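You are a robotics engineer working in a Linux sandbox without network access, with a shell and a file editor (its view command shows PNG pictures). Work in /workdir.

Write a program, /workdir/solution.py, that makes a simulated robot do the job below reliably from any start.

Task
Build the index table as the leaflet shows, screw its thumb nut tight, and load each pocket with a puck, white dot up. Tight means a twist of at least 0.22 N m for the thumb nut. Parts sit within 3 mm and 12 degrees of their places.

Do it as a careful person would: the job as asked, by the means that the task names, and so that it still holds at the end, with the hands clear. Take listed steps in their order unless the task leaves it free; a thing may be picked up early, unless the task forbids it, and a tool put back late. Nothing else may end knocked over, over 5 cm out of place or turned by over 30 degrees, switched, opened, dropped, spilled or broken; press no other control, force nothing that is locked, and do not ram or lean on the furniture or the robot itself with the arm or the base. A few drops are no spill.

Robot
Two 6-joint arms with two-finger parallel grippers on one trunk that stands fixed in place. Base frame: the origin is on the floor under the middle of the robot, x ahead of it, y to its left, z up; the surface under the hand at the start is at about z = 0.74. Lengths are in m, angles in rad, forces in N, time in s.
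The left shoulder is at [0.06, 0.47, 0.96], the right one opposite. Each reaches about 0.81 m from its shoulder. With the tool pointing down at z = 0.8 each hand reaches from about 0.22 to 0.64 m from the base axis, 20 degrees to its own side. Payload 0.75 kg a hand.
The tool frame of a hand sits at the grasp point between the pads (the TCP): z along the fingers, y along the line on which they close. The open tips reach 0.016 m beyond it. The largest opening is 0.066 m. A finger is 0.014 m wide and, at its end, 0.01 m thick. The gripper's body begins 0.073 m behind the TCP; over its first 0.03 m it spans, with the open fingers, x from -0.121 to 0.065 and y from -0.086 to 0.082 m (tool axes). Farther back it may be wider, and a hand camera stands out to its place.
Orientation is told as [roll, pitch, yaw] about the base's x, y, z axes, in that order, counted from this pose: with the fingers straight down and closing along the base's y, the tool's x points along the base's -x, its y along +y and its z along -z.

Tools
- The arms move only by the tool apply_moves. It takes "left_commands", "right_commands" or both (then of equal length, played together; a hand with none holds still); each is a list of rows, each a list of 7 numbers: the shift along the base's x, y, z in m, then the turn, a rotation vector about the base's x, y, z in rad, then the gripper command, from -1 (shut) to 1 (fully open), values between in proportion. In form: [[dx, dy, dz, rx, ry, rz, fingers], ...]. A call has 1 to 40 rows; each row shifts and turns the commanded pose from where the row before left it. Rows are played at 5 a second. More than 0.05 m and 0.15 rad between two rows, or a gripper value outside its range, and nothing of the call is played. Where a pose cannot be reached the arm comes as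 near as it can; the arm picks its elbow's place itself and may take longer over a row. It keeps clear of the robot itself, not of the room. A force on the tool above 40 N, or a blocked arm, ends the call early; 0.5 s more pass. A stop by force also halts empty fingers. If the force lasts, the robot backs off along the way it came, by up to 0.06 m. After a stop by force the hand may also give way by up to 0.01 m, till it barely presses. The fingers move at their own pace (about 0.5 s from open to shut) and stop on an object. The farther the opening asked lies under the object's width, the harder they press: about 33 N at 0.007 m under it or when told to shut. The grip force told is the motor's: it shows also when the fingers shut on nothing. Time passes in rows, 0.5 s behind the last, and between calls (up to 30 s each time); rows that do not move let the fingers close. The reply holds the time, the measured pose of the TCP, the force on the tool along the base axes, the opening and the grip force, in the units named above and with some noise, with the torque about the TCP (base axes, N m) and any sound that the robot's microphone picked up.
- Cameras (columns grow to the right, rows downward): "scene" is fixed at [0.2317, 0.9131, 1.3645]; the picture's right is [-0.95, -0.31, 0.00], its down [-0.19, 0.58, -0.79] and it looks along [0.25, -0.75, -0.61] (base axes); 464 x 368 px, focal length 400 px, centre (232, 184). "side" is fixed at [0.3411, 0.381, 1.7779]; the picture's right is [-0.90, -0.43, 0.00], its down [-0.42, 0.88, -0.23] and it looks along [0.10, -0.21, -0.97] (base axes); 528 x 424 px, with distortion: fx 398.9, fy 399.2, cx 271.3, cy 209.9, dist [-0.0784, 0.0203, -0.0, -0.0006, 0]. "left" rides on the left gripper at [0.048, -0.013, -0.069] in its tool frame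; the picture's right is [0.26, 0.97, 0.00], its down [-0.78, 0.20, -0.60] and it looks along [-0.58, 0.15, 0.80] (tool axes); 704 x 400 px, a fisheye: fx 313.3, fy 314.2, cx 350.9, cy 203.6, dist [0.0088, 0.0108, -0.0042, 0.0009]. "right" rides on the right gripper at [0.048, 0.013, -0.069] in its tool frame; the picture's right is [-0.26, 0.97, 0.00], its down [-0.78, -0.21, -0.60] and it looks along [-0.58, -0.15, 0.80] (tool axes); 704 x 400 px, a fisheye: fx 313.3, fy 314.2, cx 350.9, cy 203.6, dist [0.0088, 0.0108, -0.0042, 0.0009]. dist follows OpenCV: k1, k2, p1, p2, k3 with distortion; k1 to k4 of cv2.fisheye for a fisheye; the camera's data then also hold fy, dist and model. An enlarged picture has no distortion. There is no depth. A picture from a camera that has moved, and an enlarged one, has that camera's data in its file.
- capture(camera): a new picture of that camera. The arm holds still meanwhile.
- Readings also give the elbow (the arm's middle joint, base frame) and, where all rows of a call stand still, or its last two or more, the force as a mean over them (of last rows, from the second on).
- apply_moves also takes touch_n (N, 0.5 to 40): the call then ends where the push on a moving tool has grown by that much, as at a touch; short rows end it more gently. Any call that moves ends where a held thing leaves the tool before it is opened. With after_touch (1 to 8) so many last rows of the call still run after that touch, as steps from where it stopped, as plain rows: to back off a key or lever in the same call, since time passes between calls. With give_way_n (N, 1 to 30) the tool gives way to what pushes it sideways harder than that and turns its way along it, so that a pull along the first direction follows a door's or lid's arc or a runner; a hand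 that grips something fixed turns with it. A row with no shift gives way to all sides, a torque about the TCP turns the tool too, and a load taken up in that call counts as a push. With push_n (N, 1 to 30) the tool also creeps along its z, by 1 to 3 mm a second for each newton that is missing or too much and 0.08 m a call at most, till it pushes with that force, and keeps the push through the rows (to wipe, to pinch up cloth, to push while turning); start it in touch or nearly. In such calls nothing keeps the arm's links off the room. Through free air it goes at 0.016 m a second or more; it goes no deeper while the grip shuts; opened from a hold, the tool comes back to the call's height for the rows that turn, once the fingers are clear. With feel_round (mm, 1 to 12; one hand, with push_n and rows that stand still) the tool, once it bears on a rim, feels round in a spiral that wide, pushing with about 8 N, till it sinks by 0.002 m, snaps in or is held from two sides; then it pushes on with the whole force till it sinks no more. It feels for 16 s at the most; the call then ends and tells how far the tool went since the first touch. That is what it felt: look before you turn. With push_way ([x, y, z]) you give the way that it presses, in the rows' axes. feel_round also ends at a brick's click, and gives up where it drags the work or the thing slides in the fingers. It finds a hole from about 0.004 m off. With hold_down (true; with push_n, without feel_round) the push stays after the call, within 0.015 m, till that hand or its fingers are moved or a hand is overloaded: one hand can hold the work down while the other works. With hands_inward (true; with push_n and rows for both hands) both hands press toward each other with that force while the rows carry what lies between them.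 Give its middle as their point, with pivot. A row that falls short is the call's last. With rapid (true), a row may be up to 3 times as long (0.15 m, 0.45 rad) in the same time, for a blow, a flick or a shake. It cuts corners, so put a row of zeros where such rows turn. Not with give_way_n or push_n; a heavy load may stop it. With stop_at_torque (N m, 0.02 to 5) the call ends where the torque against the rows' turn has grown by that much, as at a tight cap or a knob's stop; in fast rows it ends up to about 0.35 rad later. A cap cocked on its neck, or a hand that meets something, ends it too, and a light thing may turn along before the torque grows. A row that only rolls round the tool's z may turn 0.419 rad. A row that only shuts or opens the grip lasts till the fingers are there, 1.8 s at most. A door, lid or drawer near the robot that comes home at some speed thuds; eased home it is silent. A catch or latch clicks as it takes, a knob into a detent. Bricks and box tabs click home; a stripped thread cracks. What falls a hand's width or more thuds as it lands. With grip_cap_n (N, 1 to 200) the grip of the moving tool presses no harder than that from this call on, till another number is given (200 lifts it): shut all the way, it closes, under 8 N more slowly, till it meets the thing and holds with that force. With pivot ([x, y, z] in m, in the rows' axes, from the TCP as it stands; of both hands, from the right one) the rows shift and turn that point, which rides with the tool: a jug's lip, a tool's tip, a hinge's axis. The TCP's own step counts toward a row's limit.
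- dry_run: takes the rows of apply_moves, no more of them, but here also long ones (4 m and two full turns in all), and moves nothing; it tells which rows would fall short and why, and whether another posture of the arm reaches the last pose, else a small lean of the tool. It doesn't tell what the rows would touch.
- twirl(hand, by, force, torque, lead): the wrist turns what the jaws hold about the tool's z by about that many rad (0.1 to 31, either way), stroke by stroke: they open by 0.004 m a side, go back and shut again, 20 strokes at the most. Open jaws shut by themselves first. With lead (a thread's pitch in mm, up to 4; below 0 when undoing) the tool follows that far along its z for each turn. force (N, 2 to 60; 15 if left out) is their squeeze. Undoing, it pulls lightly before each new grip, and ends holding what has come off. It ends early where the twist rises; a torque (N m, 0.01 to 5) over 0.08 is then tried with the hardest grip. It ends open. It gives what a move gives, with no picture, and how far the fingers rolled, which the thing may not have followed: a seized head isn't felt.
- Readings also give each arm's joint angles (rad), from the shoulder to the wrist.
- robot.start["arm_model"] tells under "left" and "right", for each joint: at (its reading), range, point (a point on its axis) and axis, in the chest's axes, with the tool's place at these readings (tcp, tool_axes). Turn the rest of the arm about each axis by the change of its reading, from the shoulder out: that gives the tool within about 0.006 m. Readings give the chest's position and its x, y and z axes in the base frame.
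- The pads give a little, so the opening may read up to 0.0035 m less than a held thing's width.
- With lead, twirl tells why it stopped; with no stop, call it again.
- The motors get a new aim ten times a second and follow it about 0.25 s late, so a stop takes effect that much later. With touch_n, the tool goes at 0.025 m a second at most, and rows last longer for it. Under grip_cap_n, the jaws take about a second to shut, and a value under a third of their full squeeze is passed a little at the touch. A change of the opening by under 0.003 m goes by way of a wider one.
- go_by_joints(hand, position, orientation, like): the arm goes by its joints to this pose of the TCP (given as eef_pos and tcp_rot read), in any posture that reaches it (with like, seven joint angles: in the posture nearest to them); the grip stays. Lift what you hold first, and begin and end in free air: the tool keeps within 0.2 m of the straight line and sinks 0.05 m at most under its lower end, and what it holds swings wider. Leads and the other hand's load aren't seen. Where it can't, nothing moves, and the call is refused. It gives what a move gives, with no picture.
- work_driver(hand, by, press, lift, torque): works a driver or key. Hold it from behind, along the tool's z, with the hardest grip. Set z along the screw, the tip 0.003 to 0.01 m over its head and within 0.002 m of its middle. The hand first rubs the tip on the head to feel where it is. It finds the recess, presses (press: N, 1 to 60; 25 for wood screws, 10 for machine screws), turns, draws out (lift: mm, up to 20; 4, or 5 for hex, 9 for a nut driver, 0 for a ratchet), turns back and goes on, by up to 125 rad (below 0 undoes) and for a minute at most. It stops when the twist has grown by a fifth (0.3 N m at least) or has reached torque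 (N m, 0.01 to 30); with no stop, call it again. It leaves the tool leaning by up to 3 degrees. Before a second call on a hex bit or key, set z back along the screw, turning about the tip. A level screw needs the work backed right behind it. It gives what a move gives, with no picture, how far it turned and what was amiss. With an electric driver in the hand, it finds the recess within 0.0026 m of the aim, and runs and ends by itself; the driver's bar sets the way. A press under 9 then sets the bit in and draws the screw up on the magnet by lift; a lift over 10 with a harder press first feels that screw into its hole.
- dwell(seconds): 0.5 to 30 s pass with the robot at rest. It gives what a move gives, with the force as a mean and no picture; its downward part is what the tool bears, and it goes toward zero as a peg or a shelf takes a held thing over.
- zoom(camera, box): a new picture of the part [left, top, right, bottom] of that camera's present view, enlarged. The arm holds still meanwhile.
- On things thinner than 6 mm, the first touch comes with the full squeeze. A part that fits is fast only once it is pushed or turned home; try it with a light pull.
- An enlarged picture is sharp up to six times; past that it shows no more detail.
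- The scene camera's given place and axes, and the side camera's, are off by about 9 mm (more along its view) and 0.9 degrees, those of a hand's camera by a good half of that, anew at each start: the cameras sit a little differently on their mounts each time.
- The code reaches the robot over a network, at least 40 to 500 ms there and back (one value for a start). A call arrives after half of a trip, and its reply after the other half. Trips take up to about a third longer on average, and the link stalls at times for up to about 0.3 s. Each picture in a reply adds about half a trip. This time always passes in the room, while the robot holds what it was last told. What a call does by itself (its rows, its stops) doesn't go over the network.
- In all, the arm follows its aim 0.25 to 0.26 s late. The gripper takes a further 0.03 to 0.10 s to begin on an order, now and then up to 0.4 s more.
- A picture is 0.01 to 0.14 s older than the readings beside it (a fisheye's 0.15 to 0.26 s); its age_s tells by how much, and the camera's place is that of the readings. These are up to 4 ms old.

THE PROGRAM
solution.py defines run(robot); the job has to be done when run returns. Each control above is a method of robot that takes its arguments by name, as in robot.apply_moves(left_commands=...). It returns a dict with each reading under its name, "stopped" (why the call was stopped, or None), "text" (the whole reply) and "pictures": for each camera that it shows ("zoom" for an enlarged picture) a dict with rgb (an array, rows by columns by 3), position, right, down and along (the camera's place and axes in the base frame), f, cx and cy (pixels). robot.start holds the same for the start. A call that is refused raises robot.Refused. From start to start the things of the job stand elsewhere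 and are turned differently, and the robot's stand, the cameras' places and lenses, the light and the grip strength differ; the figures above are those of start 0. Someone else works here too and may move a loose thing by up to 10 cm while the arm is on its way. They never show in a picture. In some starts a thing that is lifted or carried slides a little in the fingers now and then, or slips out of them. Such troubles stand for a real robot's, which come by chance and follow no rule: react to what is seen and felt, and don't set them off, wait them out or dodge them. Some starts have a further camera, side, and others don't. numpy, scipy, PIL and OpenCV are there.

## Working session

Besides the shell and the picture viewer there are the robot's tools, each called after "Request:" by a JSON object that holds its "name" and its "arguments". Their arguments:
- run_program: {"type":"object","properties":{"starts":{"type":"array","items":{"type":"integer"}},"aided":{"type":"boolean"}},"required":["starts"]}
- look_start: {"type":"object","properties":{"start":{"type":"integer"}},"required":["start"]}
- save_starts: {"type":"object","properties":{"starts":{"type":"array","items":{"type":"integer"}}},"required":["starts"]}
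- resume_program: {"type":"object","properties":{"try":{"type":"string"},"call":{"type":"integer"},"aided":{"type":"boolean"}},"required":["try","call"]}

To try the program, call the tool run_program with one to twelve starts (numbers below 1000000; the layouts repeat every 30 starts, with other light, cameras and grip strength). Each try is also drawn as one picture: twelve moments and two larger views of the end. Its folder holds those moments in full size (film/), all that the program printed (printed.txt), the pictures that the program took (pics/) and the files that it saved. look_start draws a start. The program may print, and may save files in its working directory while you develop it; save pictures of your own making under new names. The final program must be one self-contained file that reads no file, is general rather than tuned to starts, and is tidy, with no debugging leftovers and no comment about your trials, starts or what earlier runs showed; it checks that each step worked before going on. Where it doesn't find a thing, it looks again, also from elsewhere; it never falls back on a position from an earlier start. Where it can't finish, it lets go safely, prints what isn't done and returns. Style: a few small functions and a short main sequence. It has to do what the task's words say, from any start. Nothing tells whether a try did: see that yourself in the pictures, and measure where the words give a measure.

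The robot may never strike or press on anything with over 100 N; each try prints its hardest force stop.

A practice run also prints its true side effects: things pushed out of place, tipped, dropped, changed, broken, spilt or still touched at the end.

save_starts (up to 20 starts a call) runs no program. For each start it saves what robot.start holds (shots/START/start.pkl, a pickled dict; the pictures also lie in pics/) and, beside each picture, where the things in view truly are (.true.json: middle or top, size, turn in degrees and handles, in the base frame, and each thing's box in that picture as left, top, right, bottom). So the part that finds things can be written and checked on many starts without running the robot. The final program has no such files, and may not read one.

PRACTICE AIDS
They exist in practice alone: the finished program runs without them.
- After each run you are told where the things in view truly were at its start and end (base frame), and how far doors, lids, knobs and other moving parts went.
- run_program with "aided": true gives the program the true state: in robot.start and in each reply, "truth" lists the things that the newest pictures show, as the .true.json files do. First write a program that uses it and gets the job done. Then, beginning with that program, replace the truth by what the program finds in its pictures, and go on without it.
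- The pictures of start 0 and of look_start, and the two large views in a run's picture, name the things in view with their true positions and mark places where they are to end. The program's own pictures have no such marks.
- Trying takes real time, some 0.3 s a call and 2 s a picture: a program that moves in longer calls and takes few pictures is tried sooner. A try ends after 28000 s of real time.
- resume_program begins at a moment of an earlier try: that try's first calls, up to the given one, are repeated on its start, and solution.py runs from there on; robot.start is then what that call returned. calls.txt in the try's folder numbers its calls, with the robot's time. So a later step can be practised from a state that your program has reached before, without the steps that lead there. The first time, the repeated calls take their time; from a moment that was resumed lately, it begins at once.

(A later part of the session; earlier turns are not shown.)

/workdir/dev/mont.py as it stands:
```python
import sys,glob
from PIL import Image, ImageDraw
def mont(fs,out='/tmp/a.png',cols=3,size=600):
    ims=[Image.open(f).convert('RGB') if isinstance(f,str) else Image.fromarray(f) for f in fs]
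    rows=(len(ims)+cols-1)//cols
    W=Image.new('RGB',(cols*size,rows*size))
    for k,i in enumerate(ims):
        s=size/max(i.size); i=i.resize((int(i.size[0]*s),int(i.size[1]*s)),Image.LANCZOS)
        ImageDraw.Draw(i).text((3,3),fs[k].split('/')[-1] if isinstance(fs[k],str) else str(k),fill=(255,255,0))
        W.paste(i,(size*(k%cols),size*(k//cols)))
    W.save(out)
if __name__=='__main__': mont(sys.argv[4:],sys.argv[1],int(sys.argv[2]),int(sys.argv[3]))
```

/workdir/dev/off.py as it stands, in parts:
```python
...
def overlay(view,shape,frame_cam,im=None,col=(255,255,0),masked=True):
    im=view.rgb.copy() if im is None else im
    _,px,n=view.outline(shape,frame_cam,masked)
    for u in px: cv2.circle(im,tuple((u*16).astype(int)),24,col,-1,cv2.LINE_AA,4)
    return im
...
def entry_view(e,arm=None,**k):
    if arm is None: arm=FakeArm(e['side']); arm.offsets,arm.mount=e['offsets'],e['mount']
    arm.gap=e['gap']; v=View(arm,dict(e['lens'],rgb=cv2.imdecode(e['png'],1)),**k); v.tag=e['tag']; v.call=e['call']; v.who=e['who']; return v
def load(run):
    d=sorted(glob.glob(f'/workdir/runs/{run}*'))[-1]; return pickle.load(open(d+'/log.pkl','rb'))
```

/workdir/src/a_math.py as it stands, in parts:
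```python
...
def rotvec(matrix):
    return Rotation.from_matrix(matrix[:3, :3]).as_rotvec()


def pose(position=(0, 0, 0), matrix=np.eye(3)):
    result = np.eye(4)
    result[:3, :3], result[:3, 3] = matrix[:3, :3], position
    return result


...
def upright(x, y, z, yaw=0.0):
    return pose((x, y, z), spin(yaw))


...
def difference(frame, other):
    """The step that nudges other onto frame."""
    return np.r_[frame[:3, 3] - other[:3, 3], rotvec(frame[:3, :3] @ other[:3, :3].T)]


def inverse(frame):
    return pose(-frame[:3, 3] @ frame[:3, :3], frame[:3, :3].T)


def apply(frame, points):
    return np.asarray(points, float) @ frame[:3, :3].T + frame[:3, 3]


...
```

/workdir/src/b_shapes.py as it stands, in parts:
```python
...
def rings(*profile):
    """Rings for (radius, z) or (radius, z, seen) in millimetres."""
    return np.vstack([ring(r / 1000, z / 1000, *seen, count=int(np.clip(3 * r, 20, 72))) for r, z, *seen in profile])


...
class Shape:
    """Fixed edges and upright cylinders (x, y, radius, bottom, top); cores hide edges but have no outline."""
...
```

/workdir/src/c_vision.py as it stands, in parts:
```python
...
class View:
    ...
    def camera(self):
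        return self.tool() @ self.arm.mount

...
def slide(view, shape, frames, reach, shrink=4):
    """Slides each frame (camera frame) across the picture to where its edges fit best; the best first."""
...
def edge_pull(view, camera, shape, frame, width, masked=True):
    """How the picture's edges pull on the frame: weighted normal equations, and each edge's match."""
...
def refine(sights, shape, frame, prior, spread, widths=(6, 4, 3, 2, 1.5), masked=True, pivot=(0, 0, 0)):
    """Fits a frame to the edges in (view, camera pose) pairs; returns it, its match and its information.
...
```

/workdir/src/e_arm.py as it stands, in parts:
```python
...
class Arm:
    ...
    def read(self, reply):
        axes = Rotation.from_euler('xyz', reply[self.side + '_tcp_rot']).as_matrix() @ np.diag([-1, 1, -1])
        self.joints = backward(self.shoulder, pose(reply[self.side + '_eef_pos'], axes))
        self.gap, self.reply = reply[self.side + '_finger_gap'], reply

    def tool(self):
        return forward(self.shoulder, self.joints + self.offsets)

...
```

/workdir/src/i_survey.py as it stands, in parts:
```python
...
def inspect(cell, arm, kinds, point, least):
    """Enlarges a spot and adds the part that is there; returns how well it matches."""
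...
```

```bash
cd /workdir; cat dev/hook.py dev/off.py dev/last.sh dev/sub.py solution.py; ls runs; ls runs/023* | head -30
```

```text
"""development wrapper: logs calls and views, keeps checkpoints"""
import glob, pickle, sys, time, os, io, contextlib, traceback
def note(*a): print('[%d]'%CALLS[0],*a,flush=True)
for f in sorted(glob.glob('/workdir/src/[a-z]_*.py')): exec(compile(open(f).read(),f,'exec'))
np.set_printoptions(precision=1,suppress=True,linewidth=170,formatter={'float':lambda v:('%.4f'%v if 0<abs(v)<1 and FINE[0] else '%.1f'%v)})
FINE=[True]
def _fmt(a):
    if isinstance(a,np.ndarray) and a.dtype.kind=='f' and a.ndim==1:
        return '['+' '.join(('%.1f' if len(a)==6 else '%.4f')%v for v in a)+']'
    if isinstance(a,list) and a and isinstance(a[0],float): return '['+' '.join('%.2f'%v for v in a)+']'
    return a
def note(*a): print('[%d]'%CALLS[0],*map(_fmt,a),flush=True)
LOG=[]; REPLIES=[]; CALLS=[0]; CKPT={}; CELL_=[None]; T0=time.time()
class Spy:
    def __init__(s,robot): s.r=robot; s.start=robot.start; s.Refused=robot.Refused; s.time=0
    def __getattr__(s,name):
        f=getattr(s.r,name)
        def call(**k):
            r=f(**k); CALLS[0]+=1; s.time=r.get('time_s',s.time); s.last=r
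            if r.get('stopped') or 'sound' in r or any(w in r.get('text','') for w in ('thud','click','crack')): note('!!',r.get('stopped'),r.get('sound'),[l for l in r.get('text','').split('\n') if any(w in l for w in ('thud','click','crack','sound'))])
            if 'left_finger_gap' in r: REPLIES.append((CALLS[0],name,{a:b for a,b in r.items() if a not in('pictures','text','truth')},{a:b for a,b in k.items()}))
            if 'truth' in r: s.truth=r['truth']
            return r
        return call
_picture=Arm.picture
def picture(self,take,**o):
    n=CALLS[0]; v=_picture(self,take,**o)
    RETAKES[0]+=CALLS[0]-n-1
    v.call=CALLS[0]; c=CELL_[0]
    LOG.append(dict(call=CALLS[0],side=self.side,gap=self.gap,offsets=self.offsets.copy(),mount=self.mount.copy(),who=[sys._getframe(k).f_code.co_name for k in (2,3,4)],tag=TAG[0],lens={k:x for k,x in v.lens.items() if k!='rgb'},png=cv2.imencode('.jpg',v.rgb,[cv2.IMWRITE_JPEG_QUALITY,97])[1],
        held=c and c.held and c.held.kind.name,hold=c and c.hold,things=c and [(t.kind.name,t.frame,t.fitted) for t in c.things]))
    return v
TAG=['']; RETAKES=[0]
Arm.picture=picture
def state(cell):
    return dict(calls=CALLS[0],base=cell.base,board=cell.board,things=[(t.kind.name,t.frame,t.fitted) for t in cell.things],
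        working=cell.working and cell.arms.index(cell.working),held=cell.held and cell.things.index(cell.held),hold=cell.hold,
        arms=[{k:v for k,v in a.__dict__.items() if k not in('robot','reply')} for a in cell.arms],cal=[(a.offsets,a.mount) for a in cell.arms])
def checkpoint(cell,name):
    CKPT[CALLS[0]]=pickle.loads(pickle.dumps(state(cell))); note('== checkpoint',name,'real %.0f s'%(time.time()-T0),'sim %.0f s'%cell.arms[0].robot.time)
def restore(robot,run,call):
    s=pickle.load(open(sorted(glob.glob(f'/workdir/runs/{run}*'))[-1]+'/ckpt.pkl','rb'))[call]
    cell=Cell.__new__(Cell); KN={k.name:k for k in KINDS}; cell.arms=[]
    for d in s['arms']:
        a=Arm.__new__(Arm); a.__dict__.update(d); a.robot=robot; cell.arms.append(a)
    cell.base,cell.board,cell.hold=s['base'],s['board'],s['hold']; cell.things=[Thing(KN[n],f,x) for n,f,x in s['things']]
    cell.working=None if s['working'] is None else cell.arms[s['working']]; cell.held=None if s['held'] is None else cell.things[s['held']]
    CALLS[0]=call; return cell
def session(robot,body,resume=None):
    robot=Spy(robot); cell=restore(robot,*resume) if resume else Cell(robot); CELL_[0]=cell
    with open('notes.txt','w') as f, contextlib.redirect_stdout(f):
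        try: body(cell)
        except Exception: print(traceback.format_exc())
        finally:
            checkpoint(cell,'end'); pickle.dump((LOG,state(cell)),open('log.pkl','wb')); pickle.dump(REPLIES,open('replies.pkl','wb')); pickle.dump(CKPT,open('ckpt.pkl','wb'))
def whole(robot,resume=None,first=0):
    """the whole job, or from a checkpoint on (first = number of steps done)"""
    def body(cell):
        global calibrate,survey,make_room
        steps=[k for k in KINDS for _ in range(k.count)][max(first,0):]
        if resume:
            calibrate=lambda c:None; real=survey
            def survey(c):
                global survey; survey=real
            if first>=0: make_room=lambda *a:None
        try: build(cell,steps)
        except Trouble as t: print('NOT DONE',t,[k.name for k in steps])
        clear_hands(cell); print('FINISHED',not steps)
    session(robot,body,resume)
"""offline helpers on top of the sources"""
import sys, glob, pickle, os, time
sys.path.insert(0,'/workdir/dev')
note=print
for f in sorted(glob.glob('/workdir/src/[a-z]_*.py')): exec(compile(open(f).read(),f,'exec'))
from mont import mont
np.set_printoptions(precision=4,suppress=True,linewidth=170)
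def overlay(view,shape,frame_cam,im=None,col=(255,255,0),masked=True):
    im=view.rgb.copy() if im is None else im
    _,px,n=view.outline(shape,frame_cam,masked)
    for u in px: cv2.circle(im,tuple((u*16).astype(int)),24,col,-1,cv2.LINE_AA,4)
    return im
class FakeArm:
    def __init__(s,side):
        g=1 if side=='left' else -1; s.side=side; s.sign=g
        s.shoulder=np.array([.06,.47*g,.96]); s.offsets=np.zeros(6); s.gap=.066
        s.given_mount=pose([.0477,-.0122*g,-.0698],Rotation.from_matrix([[.2562*g,-.7765,-.5755],[.9666,.206*g,.1525*g],[-.001,-.5955,.8034]]).as_matrix()); s.mount=s.given_mount.copy()
def entry_view(e,arm=None,**k):
    if arm is None: arm=FakeArm(e['side']); arm.offsets,arm.mount=e['offsets'],e['mount']
    arm.gap=e['gap']; v=View(arm,dict(e['lens'],rgb=cv2.imdecode(e['png'],1)),**k); v.tag=e['tag']; v.call=e['call']; v.who=e['who']; return v
def load(run):
    d=sorted(glob.glob(f'/workdir/runs/{run}*'))[-1]; return pickle.load(open(d+'/log.pkl','rb'))
#!/bin/bash
# print the notes.txt of the newest run(s)
n=$(ls /workdir/runs | cut -d_ -f1 | sort -n | tail -1)
for d in /workdir/runs/${n}_*; do echo "== $d"; cat $d/notes.txt; done
def sub(f,a,b):
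    f='/workdir/src/'+f if '/' not in f else f
    s=open(f).read(); assert s.count(a)==1,(f,a,s.count(a)); open(f,'w').write(s.replace(a,b))
exec(open('/workdir/dev/hook.py').read())
def recover(*a): raise RuntimeError('trouble')
def run(robot): whole(robot,('017',302),7)
001_start0
003_start0
004_start0
005_start0
006_start0
006_start30
007_start1
007_start7
008_start2
008_start9
009_start2
010_start2
011_start9
012_start6
013_start6
014_start6
015_start6
016_start6
017_start6
018_start6
019_start6
020_start6
021_start6
022_start6
023_start6
calls.txt
ckpt.pkl
film
film.png
log.pkl
notes.txt
pics
printed.txt
replies.pkl
solution.py
```

```bash
cd /workdir; cat runs/023_start6/notes.txt; cat runs/018_start6/notes.txt; cat > /tmp/a.py <<'E'
exec(open('/workdir/dev/off.py').read())
L,S=load('023')
for e in L: print(e['call'],e['who'],e['gap'],e['held'])
ims=[entry_view(e).rgb for e in L]
print([i.shape for i in ims])
import inspect; print(inspect.getsource(mont))
E
python3 /tmp/a.py
```

```text
[302] == checkpoint surveyed real 1 s sim 0 s
[302] == checkpoint room real 1 s sim 0 s
[302] plan thumb nut left cost 0.49 0.49 lean 0.0 [0.4581 0.3114 0.8668]
[305] measure thumb nut 0.75 [-2.4 -4.1 0.9 -9.1 -14.6 -0.1]
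[311] pick thumb nut [0.2 -0.1 0.8 -1.4 0.4 -5.4]
[314] held thumb nut [0.55 0.55 0.55 0.55] [2.5 0.9 -1.2 11.9 -42.7 0.0] gap 0.0343
[319] held thumb nut [0.72 0.72 0.72 0.72] [-1.6 0.6 1.6 -0.1 35.8 -0.0] gap 0.0343
[326]   lined up [0.4 0.6 0.0 -5.5 -4.9 -1.3] 0.8
[327]   dip 0.006 [-0.3 -0.6 -1.7 6.2 7.8 1.2] [-3.70 1.20 0.90]
[328]   sink 1.5 [0.5 -0.9 -1.1 4.0 0.1 -0.0] [4.00 -1.60 4.90]
[335] measure thumb nut 0.02 [7.1 2.8 -1.2 -16.5 45.8 -0.0]
the thumb nut is not seen where it was put
Traceback (most recent call last):
  File "/workdir/src/k_handling.py", line 203, in move_thing
    put_down(cell, leg.arm, leg)
    ~~~~~~~~^^^^^^^^^^^^^^^^^^^^
  File "/workdir/src/k_handling.py", line 161, in put_down
    raise Trouble(f'the {thing.kind.name} is not seen where it was put')
<run_path>.Trouble: the thumb nut is not seen where it was put

During handling of the above exception, another exception occurred:

Traceback (most recent call last):
  File "<string>", line 52, in session
  File "<string>", line 66, in body
  File "/workdir/src/z_main.py", line 52, in build
    tighten(cell, seats[NUT])
    ~~~~~~~^^^^^^^^^^^^^^^^^^
  File "/workdir/src/l_nut.py", line 77, in tighten
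    nut = fit(cell, NUT, seat)
  File "/workdir/src/k_handling.py", line 238, in fit
    move_thing(cell, thing, leg)
    ~~~~~~~~~~^^^^^^^^^^^^^^^^^^
  File "/workdir/src/k_handling.py", line 206, in move_thing
    recover(cell, thing, leg)
    ~~~~~~~^^^^^^^^^^^^^^^^^^
  File "solution.py", line 2, in recover
    def recover(*a): raise RuntimeError('trouble')
                     ^^^^^^^^^^^^^^^^^^^^^^^^^^^^^
RuntimeError: trouble

[335] == checkpoint end real 110 s sim 735 s
[302] plan thumb nut left cost 0.27 0.27 lean 0.0 [0.4581 0.3114 0.8590]
[305] measure thumb nut 0.79 [-2.1 -3.6 2.5 -10.8 -9.7 -0.5]
[308] pick thumb nut [-0.7 0.4 -0.9 -0.4 5.4 -1.9]
[311] held thumb nut [0.77 0.77 0.77 0.77] [0.2 0.3 1.0 5.1 16.2 0.0] gap 0.0346
[316] held thumb nut [0.76 0.76 0.42 0.76] [-0.1 0.4 -0.0 12.7 6.0 -0.0] gap 0.0346
[320]   lined up [-0.3 0.5 0.0 6.2 4.6 1.1] -0.7
[321] dip [0.3 -0.5 -1.5 -6.4 -2.3 -1.1] tq [-0.03 -0.06 0.01] F [-2.10 1.30 3.00] grip 28.9 0.0346
[322] dip [0.5 -0.4 -1.5 -6.4 -2.3 -1.1] tq [-0.10 -0.11 -0.02] F [-5.30 1.70 5.20] grip 28.6 0.0346
[323] dip [0.8 -0.3 -1.5 -4.5 -1.5 -1.0] tq [-0.02 -0.04 -0.02] F [-6.90 2.80 8.60] grip 28.8 0.0346
[326] held thumb nut [0.73 0.69 0.73 0.39] [0.2 0.4 -0.4 10.6 12.4 -0.0] gap 0.0346
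[326] == checkpoint on tip real 378 s sim 704 s
[326] q [-0.36 0.34 1.70 -0.02 1.09 -0.80]
[327] turn 1 [-0.6 -1.2 -1.9 -0.7 -1.3 -0.4] tq [-0.04 -0.03 -0.01] F [0.30 -0.10 1.80] grip 28.6 0.0346
[328] turn 2 [-1.2 -1.2 -2.1 3.6 1.2 -4.3] tq [-0.21 0.20 -0.01] F [0.90 -0.60 2.00] grip 29.0 0.0346
[329] turn 3 [-0.9 -1.1 -2.2 9.5 3.2 -0.1] tq [-0.03 0.13 0.05] F [3.60 -2.00 4.10] grip 28.8 0.0346
[330] turn 4 [-1.4 -1.0 -2.3 9.4 -3.1 -1.2] tq [-0.08 0.03 0.02] F [-0.50 -1.70 1.80] grip 29.0 0.0346
[331] turn 5 [-1.5 -0.6 -2.1 15.7 -2.3 2.0] tq [-0.09 0.02 0.03] F [-1.30 0.80 2.50] grip 28.5 0.0342
[332] turn 6 [-1.5 -0.5 -2.5 19.5 -8.8 0.0] tq [0.01 0.04 0.10] F [-3.30 0.40 2.10] grip 28.4 0.0342
[333] turn 7 [-0.5 0.3 -2.8 14.4 -11.9 -0.9] tq [0.09 0.05 0.09] F [-0.40 0.00 3.90] grip 28.4 0.0342
[334] turn 8 [0.1 0.1 -2.8 15.6 -16.0 0.1] tq [0.06 0.07 0.11] F [3.00 -1.10 3.20] grip 28.6 0.0342
[337] held thumb nut [0.69 0.75 0.73 0.75] [-0.0 0.1 0.8 -7.5 -43.6 -0.0] gap 0.0342
[337] == checkpoint turned real 450 s sim 727 s
[341] measure thumb nut 0.71 [0.7 -0.9 6.6 -14.1 -12.0 0.3]
[341] == checkpoint end real 460 s sim 734 s
305 ['zoom_on', 'measure', 'approach'] 0.0478 None
314 ['zoom_on', 'measure_held', 'pick_up'] 0.0343 thumb nut
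319 ['zoom_on', 'measure_held', 'pass_gate'] 0.0343 thumb nut
335 ['zoom_on', 'measure', 'put_down'] 0.0486 None
[(704, 704, 3), (704, 704, 3), (704, 704, 3), (704, 704, 3)]
def mont(fs,out='/tmp/a.png',cols=3,size=600):
    ims=[Image.open(f).convert('RGB') if isinstance(f,str) else Image.fromarray(f) for f in fs]
    rows=(len(ims)+cols-1)//cols
    W=Image.new('RGB',(cols*size,rows*size))
    for k,i in enumerate(ims):
        s=size/max(i.size); i=i.resize((int(i.size[0]*s),int(i.size[1]*s)),Image.LANCZOS)
        ImageDraw.Draw(i).text((3,3),fs[k].split('/')[-1] if isinstance(fs[k],str) else str(k),fill=(255,255,0))
        W.paste(i,(size*(k%cols),size*(k//cols)))
    W.save(out)
```

```bash
cd /workdir; cat > /tmp/a.py <<'E'
exec(open('/workdir/dev/off.py').read())
L,S=load('023')
ims=[entry_view(e).rgb for e in L]
def up(i,g=0.6): return (255*(i/255.)**g).astype(np.uint8)
mont([up(i) for i in ims],cols=2,size=704)
E
python3 /tmp/a.py
```

```text
(no output)
```

View /tmp/a.png

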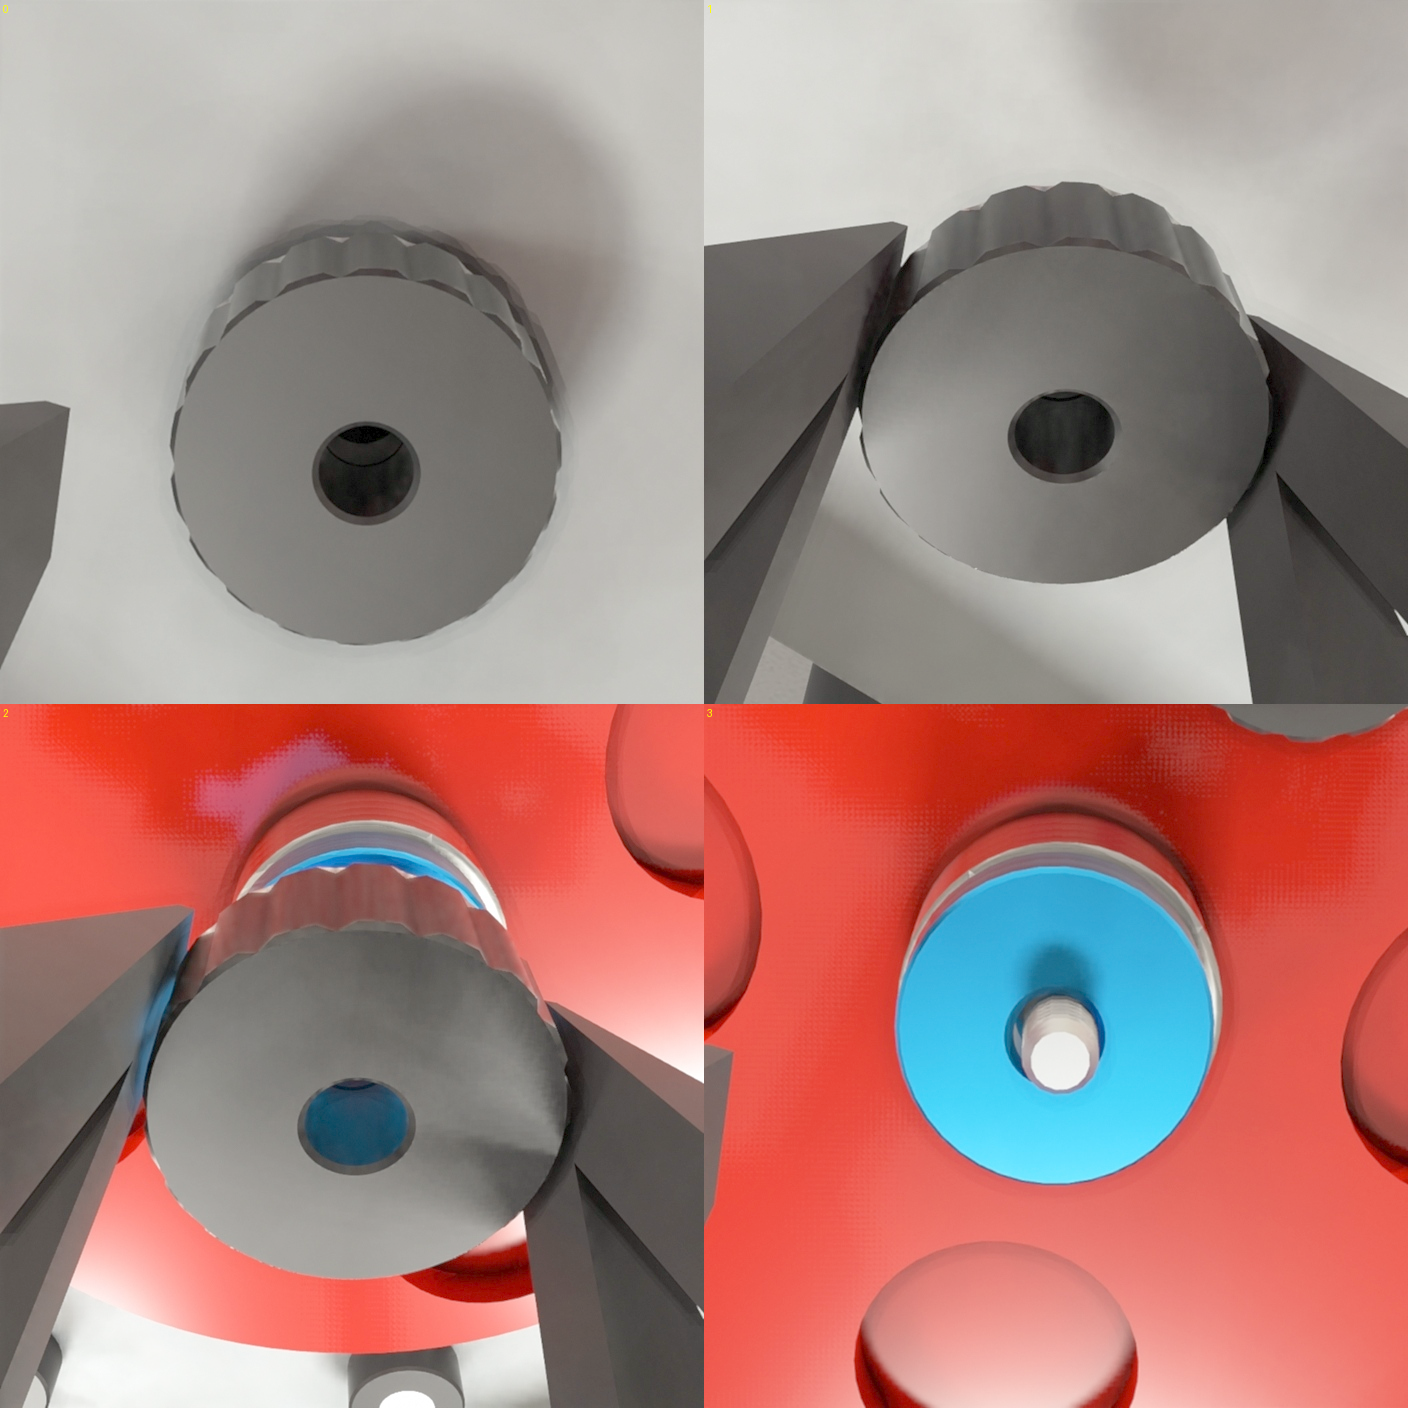

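```bash
cd /workdir; python3 - <<'E'
import json,glob
for f in sorted(glob.glob('shots/6/pics/*.true.json'))[:1]:
    d=json.load(open(f))
    for t in (d if isinstance(d,list) else d.get('things',d)): print(t)
E
cat > /tmp/a.py <<'E'
exec(open('/workdir/dev/off.py').read())
import collections
out=[]
for run in ('017','018','019','020','021','022','023','012'):
    L,S=load(run)
    for e in L:
        if e['who'][0] in('zoom_on','inspect'): out.append((run,e['call'],e['who'],e['held']))
for o in out: print(o)
E
python3 /tmp/a.py | tail -70
```

```text
{'name': 'ball bearing', 'centre': [0.598, 0.287, 0.745], 'size': [0.035, 0.035, 0.011], 'yaw': 69.0, 'tilt': 0, 'foot_top_z': [0.74, 0.751]}
{'name': 'spindle', 'centre': [0.492, -0.002, 0.803], 'size': [0.021, 0.02, 0.111], 'yaw': -94.0, 'tilt': 0, 'foot_top_z': [0.748, 0.859], 'box': [1, 44, 49, 82]}
{'name': 'geneva cross', 'centre': [0.379, 0.16, 0.751], 'size': [0.07, 0.07, 0.022], 'yaw': -101.0, 'tilt': 0, 'foot_top_z': [0.74, 0.762], 'box': [106, -62, 184, 17]}
{'name': 'drive crank', 'centre': [0.394, -0.01, 0.753], 'size': [0.068, 0.051, 0.027], 'yaw': -52.0, 'tilt': 0, 'foot_top_z': [0.74, 0.767], 'box': [22, -56, 85, 19]}
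{'name': 'spacer sleeve', 'centre': [0.263, 0.179, 0.748], 'size': [0.028, 0.028, 0.016], 'yaw': -127.0, 'tilt': 0, 'foot_top_z': [0.74, 0.756], 'box': [153, -135, 204, -93]}
{'name': 'index disc', 'centre': [0.444, 0.625, 0.754], 'size': [0.167, 0.167, 0.028], 'yaw': 174.0, 'tilt': 0, 'foot_top_z': [0.74, 0.768], 'box': [418, 62, 542, 186]}
{'name': 'clamp washer', 'centre': [0.278, 0.01, 0.744], 'size': [0.034, 0.034, 0.008], 'yaw': -109.0, 'tilt': 0, 'foot_top_z': [0.74, 0.748], 'box': [68, -91, 80, -83]}
{'name': 'work puck', 'centre': [0.339, 0.493, 0.749], 'size': [0.038, 0.037, 0.019], 'yaw': 22.0, 'tilt': 0, 'foot_top_z': [0.74, 0.759], 'box': [409, -5, 450, 33]}
{'name': 'work puck', 'centre': [0.465, 0.416, 0.749], 'size': [0.038, 0.037, 0.019], 'yaw': 6.0, 'tilt': 0, 'foot_top_z': [0.74, 0.759], 'box': [309, 73, 342, 109]}
{'name': 'work puck', 'centre': [0.344, 0.316, 0.749], 'size': [0.038, 0.037, 0.019], 'yaw': 118.0, 'tilt': 0, 'foot_top_z': [0.74, 0.759], 'box': [248, -54, 293, -14]}
{'name': 'work puck', 'centre': [0.275, 0.375, 0.749], 'size': [0.038, 0.037, 0.019], 'yaw': -58.0, 'tilt': 0, 'foot_top_z': [0.74, 0.759], 'box': [325, -96, 366, -60]}
{'name': 'thumb nut', 'centre': [0.3, 0.242, 0.75], 'size': [0.036, 0.036, 0.02], 'yaw': -38.0, 'tilt': 0, 'foot_top_z': [0.74, 0.76], 'box': [191, -104, 243, -59]}
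{'name': 'peg board', 'centre': [0.497, 0.066, 0.754], 'size': [0.2, 0.07, 0.028], 'yaw': -94.0, 'tilt': 0, 'foot_top_z': [0.74, 0.768], 'box': [17, -22, 162, 126]}
('017', 122, ['zoom_on', 'measure', 'approach'], None)
('017', 129, ['zoom_on', 'measure_held', 'pick_up'], 'spindle')
('017', 133, ['zoom_on', 'measure_held', 'pass_gate'], 'spindle')
('017', 150, ['zoom_on', 'measure', 'put_down'], None)
('017', 154, ['zoom_on', 'measure', 'approach'], None)
('017', 163, ['zoom_on', 'measure_held', 'pick_up'], 'drive crank')
('017', 167, ['zoom_on', 'measure_held', 'pass_gate'], 'drive crank')
('017', 177, ['zoom_on', 'measure', 'put_down'], None)
('017', 180, ['zoom_on', 'measure', 'approach'], None)
('017', 191, ['zoom_on', 'measure_held', 'pick_up'], 'geneva cross')
('017', 195, ['zoom_on', 'measure_held', 'pass_gate'], 'geneva cross')
('017', 199, ['zoom_on', 'measure_held', 'pass_gate'], 'geneva cross')
('017', 213, ['zoom_on', 'measure', 'put_down'], None)
('017', 216, ['zoom_on', 'measure', 'approach'], None)
('017', 223, ['zoom_on', 'measure_held', 'pick_up'], 'spacer sleeve')
('017', 227, ['zoom_on', 'measure_held', 'pass_gate'], 'spacer sleeve')
('017', 232, ['zoom_on', 'measure_held', 'pass_gate'], 'spacer sleeve')
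('017', 242, ['zoom_on', 'measure', 'put_down'], None)
('017', 246, ['zoom_on', 'measure', 'approach'], None)
('017', 255, ['zoom_on', 'measure_held', 'pick_up'], 'index disc')
('017', 259, ['zoom_on', 'measure_held', 'pass_gate'], 'index disc')
('017', 263, ['zoom_on', 'measure_held', 'pass_gate'], 'index disc')
('017', 274, ['zoom_on', 'measure', 'put_down'], None)
('017', 277, ['zoom_on', 'measure', 'approach'], None)
('017', 284, ['zoom_on', 'measure_held', 'pick_up'], 'clamp washer')
('017', 288, ['zoom_on', 'measure_held', 'pass_gate'], 'clamp washer')
('017', 302, ['zoom_on', 'measure', 'put_down'], None)
('018', 305, ['zoom_on', 'measure', 'approach'], None)
('018', 311, ['zoom_on', 'measure_held', 'pick_up'], 'thumb nut')
('018', 316, ['zoom_on', 'measure_held', 'body'], 'thumb nut')
('018', 326, ['zoom_on', 'measure_held', 'body'], 'thumb nut')
('018', 337, ['zoom_on', 'measure_held', 'body'], 'thumb nut')
('018', 341, ['zoom_on', 'measure', 'body'], None)
('019', 346, ['zoom_on', 'measure', 'approach'], None)
('020', 346, ['zoom_on', 'measure', 'approach'], None)
('020', 448, ['zoom_on', 'measure', 'body'], None)
('021', 452, ['zoom_on', 'measure', 'approach'], None)
('021', 453, ['zoom_on', 'measure', 'body'], None)
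('021', 492, ['zoom_on', 'measure', 'body'], None)
('021', 493, ['zoom_on', 'measure', 'body'], None)
('022', 452, ['zoom_on', 'measure', 'approach'], None)
('022', 481, ['zoom_on', 'measure', 'body'], None)
('022', 482, ['zoom_on', 'measure', 'body'], None)
('023', 305, ['zoom_on', 'measure', 'approach'], None)
('023', 314, ['zoom_on', 'measure_held', 'pick_up'], 'thumb nut')
('023', 319, ['zoom_on', 'measure_held', 'pass_gate'], 'thumb nut')
('023', 335, ['zoom_on', 'measure', 'put_down'], None)
('012', 56, ['inspect', 'scan', 'survey'], None)
('012', 57, ['inspect', 'scan', 'survey'], None)
('012', 58, ['inspect', 'scan', 'survey'], None)
('012', 59, ['inspect', 'scan', 'survey'], None)
('012', 60, ['inspect', 'scan', 'survey'], None)
('012', 61, ['inspect', 'scan', 'survey'], None)
('012', 62, ['inspect', 'scan', 'survey'], None)
('012', 63, ['inspect', 'scan', 'survey'], None)
('012', 67, ['inspect', 'scan', 'survey'], None)
('012', 68, ['inspect', 'scan', 'survey'], None)
('012', 71, ['inspect', 'scan', 'survey'], None)
('012', 72, ['inspect', 'scan', 'survey'], None)
('012', 73, ['inspect', 'scan', 'survey'], None)
('012', 78, ['inspect', 'scan', 'survey'], None)
('012', 79, ['inspect', 'scan', 'survey'], None)
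('012', 80, ['inspect', 'scan', 'survey'], None)
('012', 81, ['inspect', 'scan', 'survey'], None)
('012', 85, ['inspect', 'scan', 'survey'], None)
('012', 86, ['inspect', 'scan', 'survey'], None)
('012', 87, ['inspect', 'scan', 'survey'], None)
('012', 90, ['inspect', 'scan', 'survey'], None)
('012', 94, ['inspect', 'scan', 'survey'], None)
('012', 98, ['zoom_on', 'measure', 'approach'], None)
```

```bash
cd /workdir; cat > /tmp/a.py <<'E'
exec(open('/workdir/dev/off.py').read())
def up(i,g=0.6): return (255*(i/255.)**g).astype(np.uint8)
ims=[]
for run,call in (('023',305),('018',305),('020',448),('018',341),('023',314),('023',319)):
    L,S=load(run); e=[e for e in L if e['call']==call][0]; v=entry_view(e); cam=v.camera()
    nut=[f for n,f,x in e['things'] if n=='thumb nut'][0]
    if e['held']: nut=v.tool()@e['hold']
    if call in (448,341): nut=S['base']@upright(0,0,.119 if call==448 else .1255)
    top=Shape([rings((5,20),(17.2,20))])
    fr=cam@slide(v,top,[inverse(cam)@nut],0.012)[0]
    fr=pose(fr[:3,3],nut)
    best=[]
    for ri in np.arange(4.6,5.3,.1):
      for ro in (17.0,):
        sh=Shape([rings((ri,20),(ro,20))])
        f,m,_=refine([(v,cam)],sh,fr,fr,[.01,.01,.01,.03,.03,.001],(10,6,4,3,2,1.5,1),pivot=(0,0,.02))
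        best.append((m,ri,ro,f))
    m,ri,ro,f=max(best,key=lambda b:b[0]); print(run,call,[round(b[0],2) for b in best],ri,ro,apply(f,[0,0,.02]),difference(f,nut)*1e3)
    im=up(v.rgb); 
    overlay(v,Shape([rings((ri,20),(ro,20))]),inverse(cam)@f,im)
    overlay(v,Shape([rings((18,8,OUTSIDE))]),inverse(cam)@f,im,(0,255,0))
    overlay(v,Shape([rings((18,19,OUTSIDE))]),inverse(cam)@f,im,(255,0,0))
    ims.append(im)
mont(ims,cols=3,size=640)
E
python3 /tmp/a.py
```

```text
023 305 [np.float64(0.61), np.float64(0.63), np.float64(0.77), np.float64(0.81), np.float64(0.65), np.float64(0.57), np.float64(0.55), np.float64(0.55)] 4.899999999999999 17.0 [0.3034 0.2417 0.7634] [-1.2883 -2.4028  5.9661 -1.5464 -0.486   0.0004]
018 305 [np.float64(0.63), np.float64(0.62), np.float64(0.74), np.float64(0.76), np.float64(0.61), np.float64(0.52), np.float64(0.54), np.float64(0.53)] 4.899999999999999 17.0 [0.3034 0.2417 0.7638] [-1.167  -2.3278  6.3677  1.8868 -4.6092 -0.0004]
020 448 [np.float64(0.53), np.float64(0.53), np.float64(0.54), np.float64(0.58), np.float64(0.5), np.float64(0.55), np.float64(0.55), np.float64(0.55)] 4.899999999999999 17.0 [0.4569 0.3113 0.8823] [-1.7623  0.0971  3.3404  9.984  26.1788  0.029 ]
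018 341 [np.float64(0.55), np.float64(0.59), np.float64(0.61), np.float64(0.57), np.float64(0.54), np.float64(0.48), np.float64(0.37), np.float64(0.37)] 4.799999999999999 17.0 [0.4594 0.3127 0.8916] [ 1.3048  1.3008  6.0682  0.6188 -2.2886 -0.0006]
023 314 [np.float64(0.67), np.float64(0.69), np.float64(0.75), np.float64(0.78), np.float64(0.68), np.float64(0.61), np.float64(0.57), np.float64(0.58)] 4.899999999999999 17.0 [0.3052 0.2397 0.7962] [ 1.5955  0.7808  3.4105 10.1516 -9.9922  0.0022]
023 319 [np.float64(0.62), np.float64(0.71), np.float64(0.79), np.float64(0.76), np.float64(0.61), np.float64(0.5), np.float64(0.41), np.float64(0.35)] 4.799999999999999 17.0 [0.4627 0.3119 0.8965] [  3.6745  -1.9322   4.9541 -25.8083 -49.9085  -0.0002]
```

View /tmp/a.png

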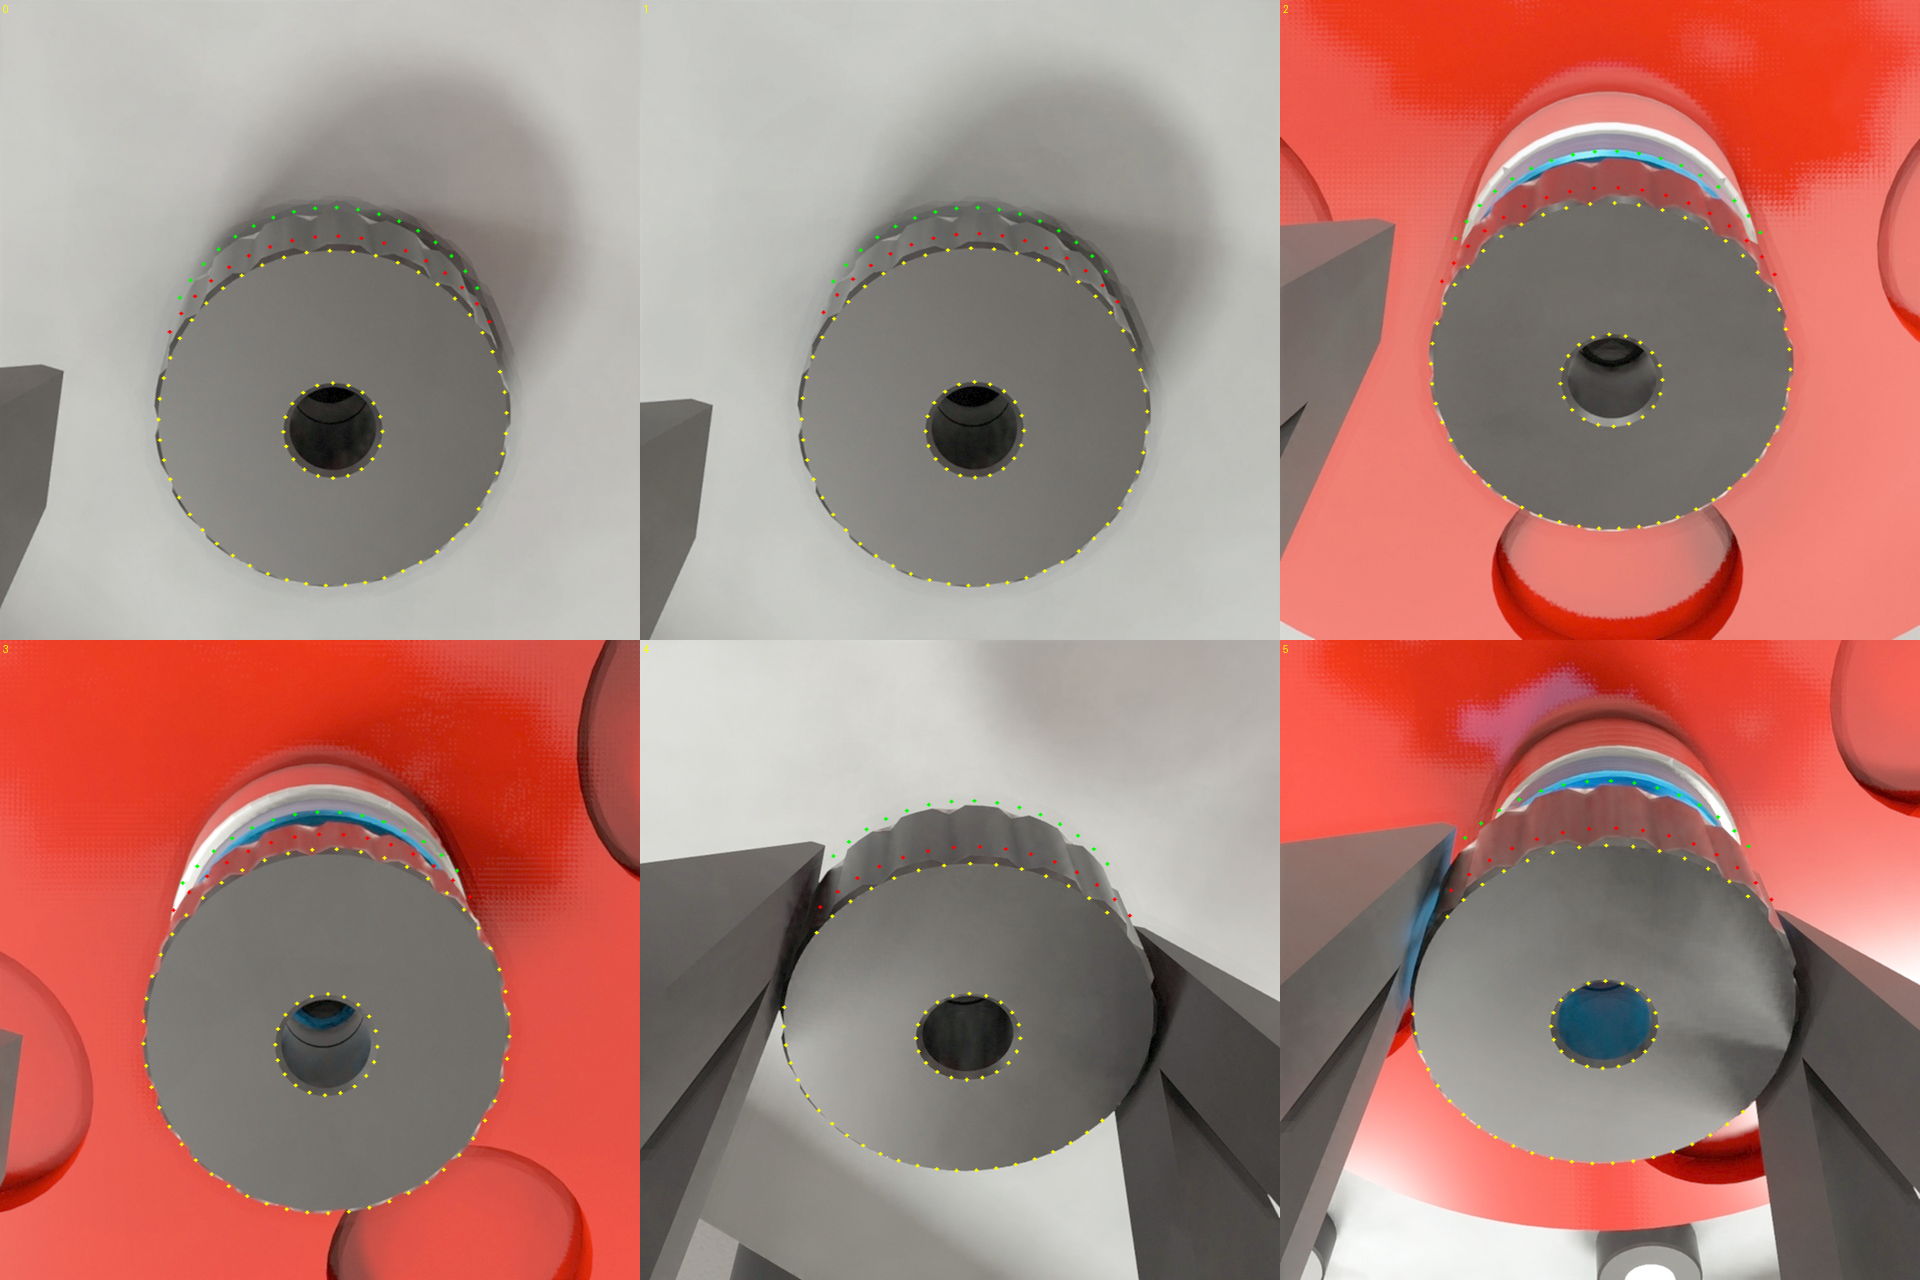

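```bash
cd /workdir; cat > /tmp/a.py <<'E'
exec(open('/workdir/dev/off.py').read())
def up(i,g=0.6): return (255*(i/255.)**g).astype(np.uint8)
ims=[]
def nutshape(zb,rb=17.75): return Shape([rings((4.3,19.3),(5,20),(17.5,20),(rb,zb,OUTSIDE))],[(0,0,.0178,zb/1000,.0195)][:0])
for run,call in (('023',305),('018',305),('020',448),('018',341),('023',314),('023',319),('018',311),('018',316),('018',326),('018',337)):
    L,S=load(run); e=[e for e in L if e['call']==call][0]; v=entry_view(e); cam=v.camera()
    nut=[f for n,f,x in e['things'] if n=='thumb nut'][0]
    if e['held']: nut=v.tool()@e['hold']
    if call in (448,341): nut=S['base']@upright(0,0,.119 if call==448 else .1255)
    nut=upright(*nut[:3,3])
    top=Shape([rings((5,20),(17.5,20),(4.3,19.3))])
    fr=cam@slide(v,top,[inverse(cam)@nut],0.012)[0]
    fr=pose(fr[:3,3],nut)
    f0,m,_=refine([(v,cam)],top,fr,fr,[.01,.01,.01,.05,.05,.001],(10,6,4,3,2,1.5,1),pivot=(0,0,.02))
    sc=[]
    for zb in np.arange(6,11,.5):
        sh=Shape([rings((17.75,zb,OUTSIDE))])
        sc.append(edge_pull(v,cam,sh,f0,2.5)[2].mean())
    print(run,call,round(m,2),np.round(sc,2),f0[:3,3],rotvec(f0)[:2]*1e3, (inverse(v.tool())@f0)[:3,3]*1e3)
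    sh=nutshape(8)
    f,m,_=refine([(v,cam)],sh,fr,fr,[.01,.01,.01,.05,.05,.001],(10,6,4,3,2,1.5,1),pivot=(0,0,.02))
    print('      ',round(m,2),f[:3,3],rotvec(f)[:2]*1e3, (inverse(v.tool())@f)[:3,3]*1e3)
    im=up(v.rgb); 
    overlay(v,sh,inverse(cam)@f,im)
    ims.append(im)
mont(ims[2:8],cols=3,size=640)
E
python3 /tmp/a.py
```

```text
023 305 0.75 [0.66 0.67 0.64 0.6  0.52 0.44 0.46 0.46 0.4  0.31] [0.3024 0.2411 0.7405] [16.9117 10.0951] [-7.0212 -2.1963 74.2703]
       0.63 [0.3026 0.2415 0.7409] [28.0964  3.3546] [-6.6246 -2.3673 73.8039]
018 305 0.74 [0.63 0.63 0.6  0.55 0.47 0.39 0.45 0.45 0.41 0.32] [0.3023 0.2411 0.7406] [15.5788 12.5694] [-3.7451 -3.1568 74.4108]
       0.66 [0.3033 0.2416 0.7417] [ 24.3927 -20.3481] [-2.7019 -3.0978 73.2661]
020 448 0.63 [0.67 0.64 0.66 0.76 0.8  0.79 0.74 0.66 0.56 0.5 ] [0.4572 0.3115 0.8602] [16.9606 38.8082] [-7.2144 -3.5998 48.2812]
       0.61 [0.4573 0.3115 0.86  ] [17.2432 34.9841] [-7.3396 -3.5493 48.4123]
018 341 0.61 [0.76 0.78 0.72 0.64 0.61 0.64 0.7  0.77 0.82 0.79] [0.4593 0.3121 0.8685] [ 19.5638 -16.4887] [-1.4529 -0.5767 74.6486]
       0.57 [0.459  0.3115 0.8679] [-0.632  -4.4231] [-2.1227 -0.4298 75.2734]
023 314 0.8 [0.14 0.27 0.51 0.72 0.73 0.6  0.6  0.54 0.49 0.49] [0.305  0.2396 0.7751] [ 24.6306 -20.293 ] [ 1.008  -0.0618 17.1105]
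       0.74 [0.3052 0.2397 0.7753] [ 27.4951 -23.9401] [ 1.1953 -0.0998 16.9543]
023 319 0.74 [0.69 0.82 0.79 0.66 0.5  0.42 0.37 0.37 0.33 0.33] [0.4626 0.3119 0.8746] [-19.7744 -46.7793] [ 0.3061  0.2567 17.6735]
       0.63 [0.4632 0.3116 0.8753] [-29.3072 -61.7242] [ 1.0115  0.1128 17.0609]
018 311 0.77 [0.34 0.52 0.68 0.69 0.66 0.56 0.58 0.48 0.4  0.35] [0.3032 0.2394 0.7739] [-10.304  -22.5317] [ 2.3953  0.3244 19.8723]
       0.7 [0.3035 0.2396 0.7742] [ -6.7011 -31.7506] [ 2.7455  0.3145 19.5852]
018 316 0.71 [0.72 0.8  0.81 0.71 0.58 0.5  0.47 0.5  0.49 0.47] [0.4601 0.3105 0.8727] [17.9536 11.8071] [ 2.3193  0.7572 20.1824]
       0.64 [0.4598 0.3101 0.8731] [ 7.2289 21.0875] [ 2.7903  0.5705 19.7515]
018 326 0.71 [0.72 0.79 0.74 0.62 0.49 0.47 0.42 0.46 0.44 0.42] [0.4595 0.3104 0.8666] [ 1.8862 24.4113] [ 2.6147  0.7594 20.2416]
       0.62 [0.459  0.3096 0.8674] [-21.7669  34.2463] [ 3.4204  0.2797 19.4016]
018 337 0.72 [0.8  0.81 0.82 0.73 0.62 0.49 0.39 0.4  0.37 0.23] [0.4591 0.3114 0.8663] [16.1325  3.4698] [ 2.2618  0.2326 19.989 ]
       0.68 [0.4593 0.3119 0.8667] [28.934 -2.202] [ 2.738   0.0744 19.579 ]
```

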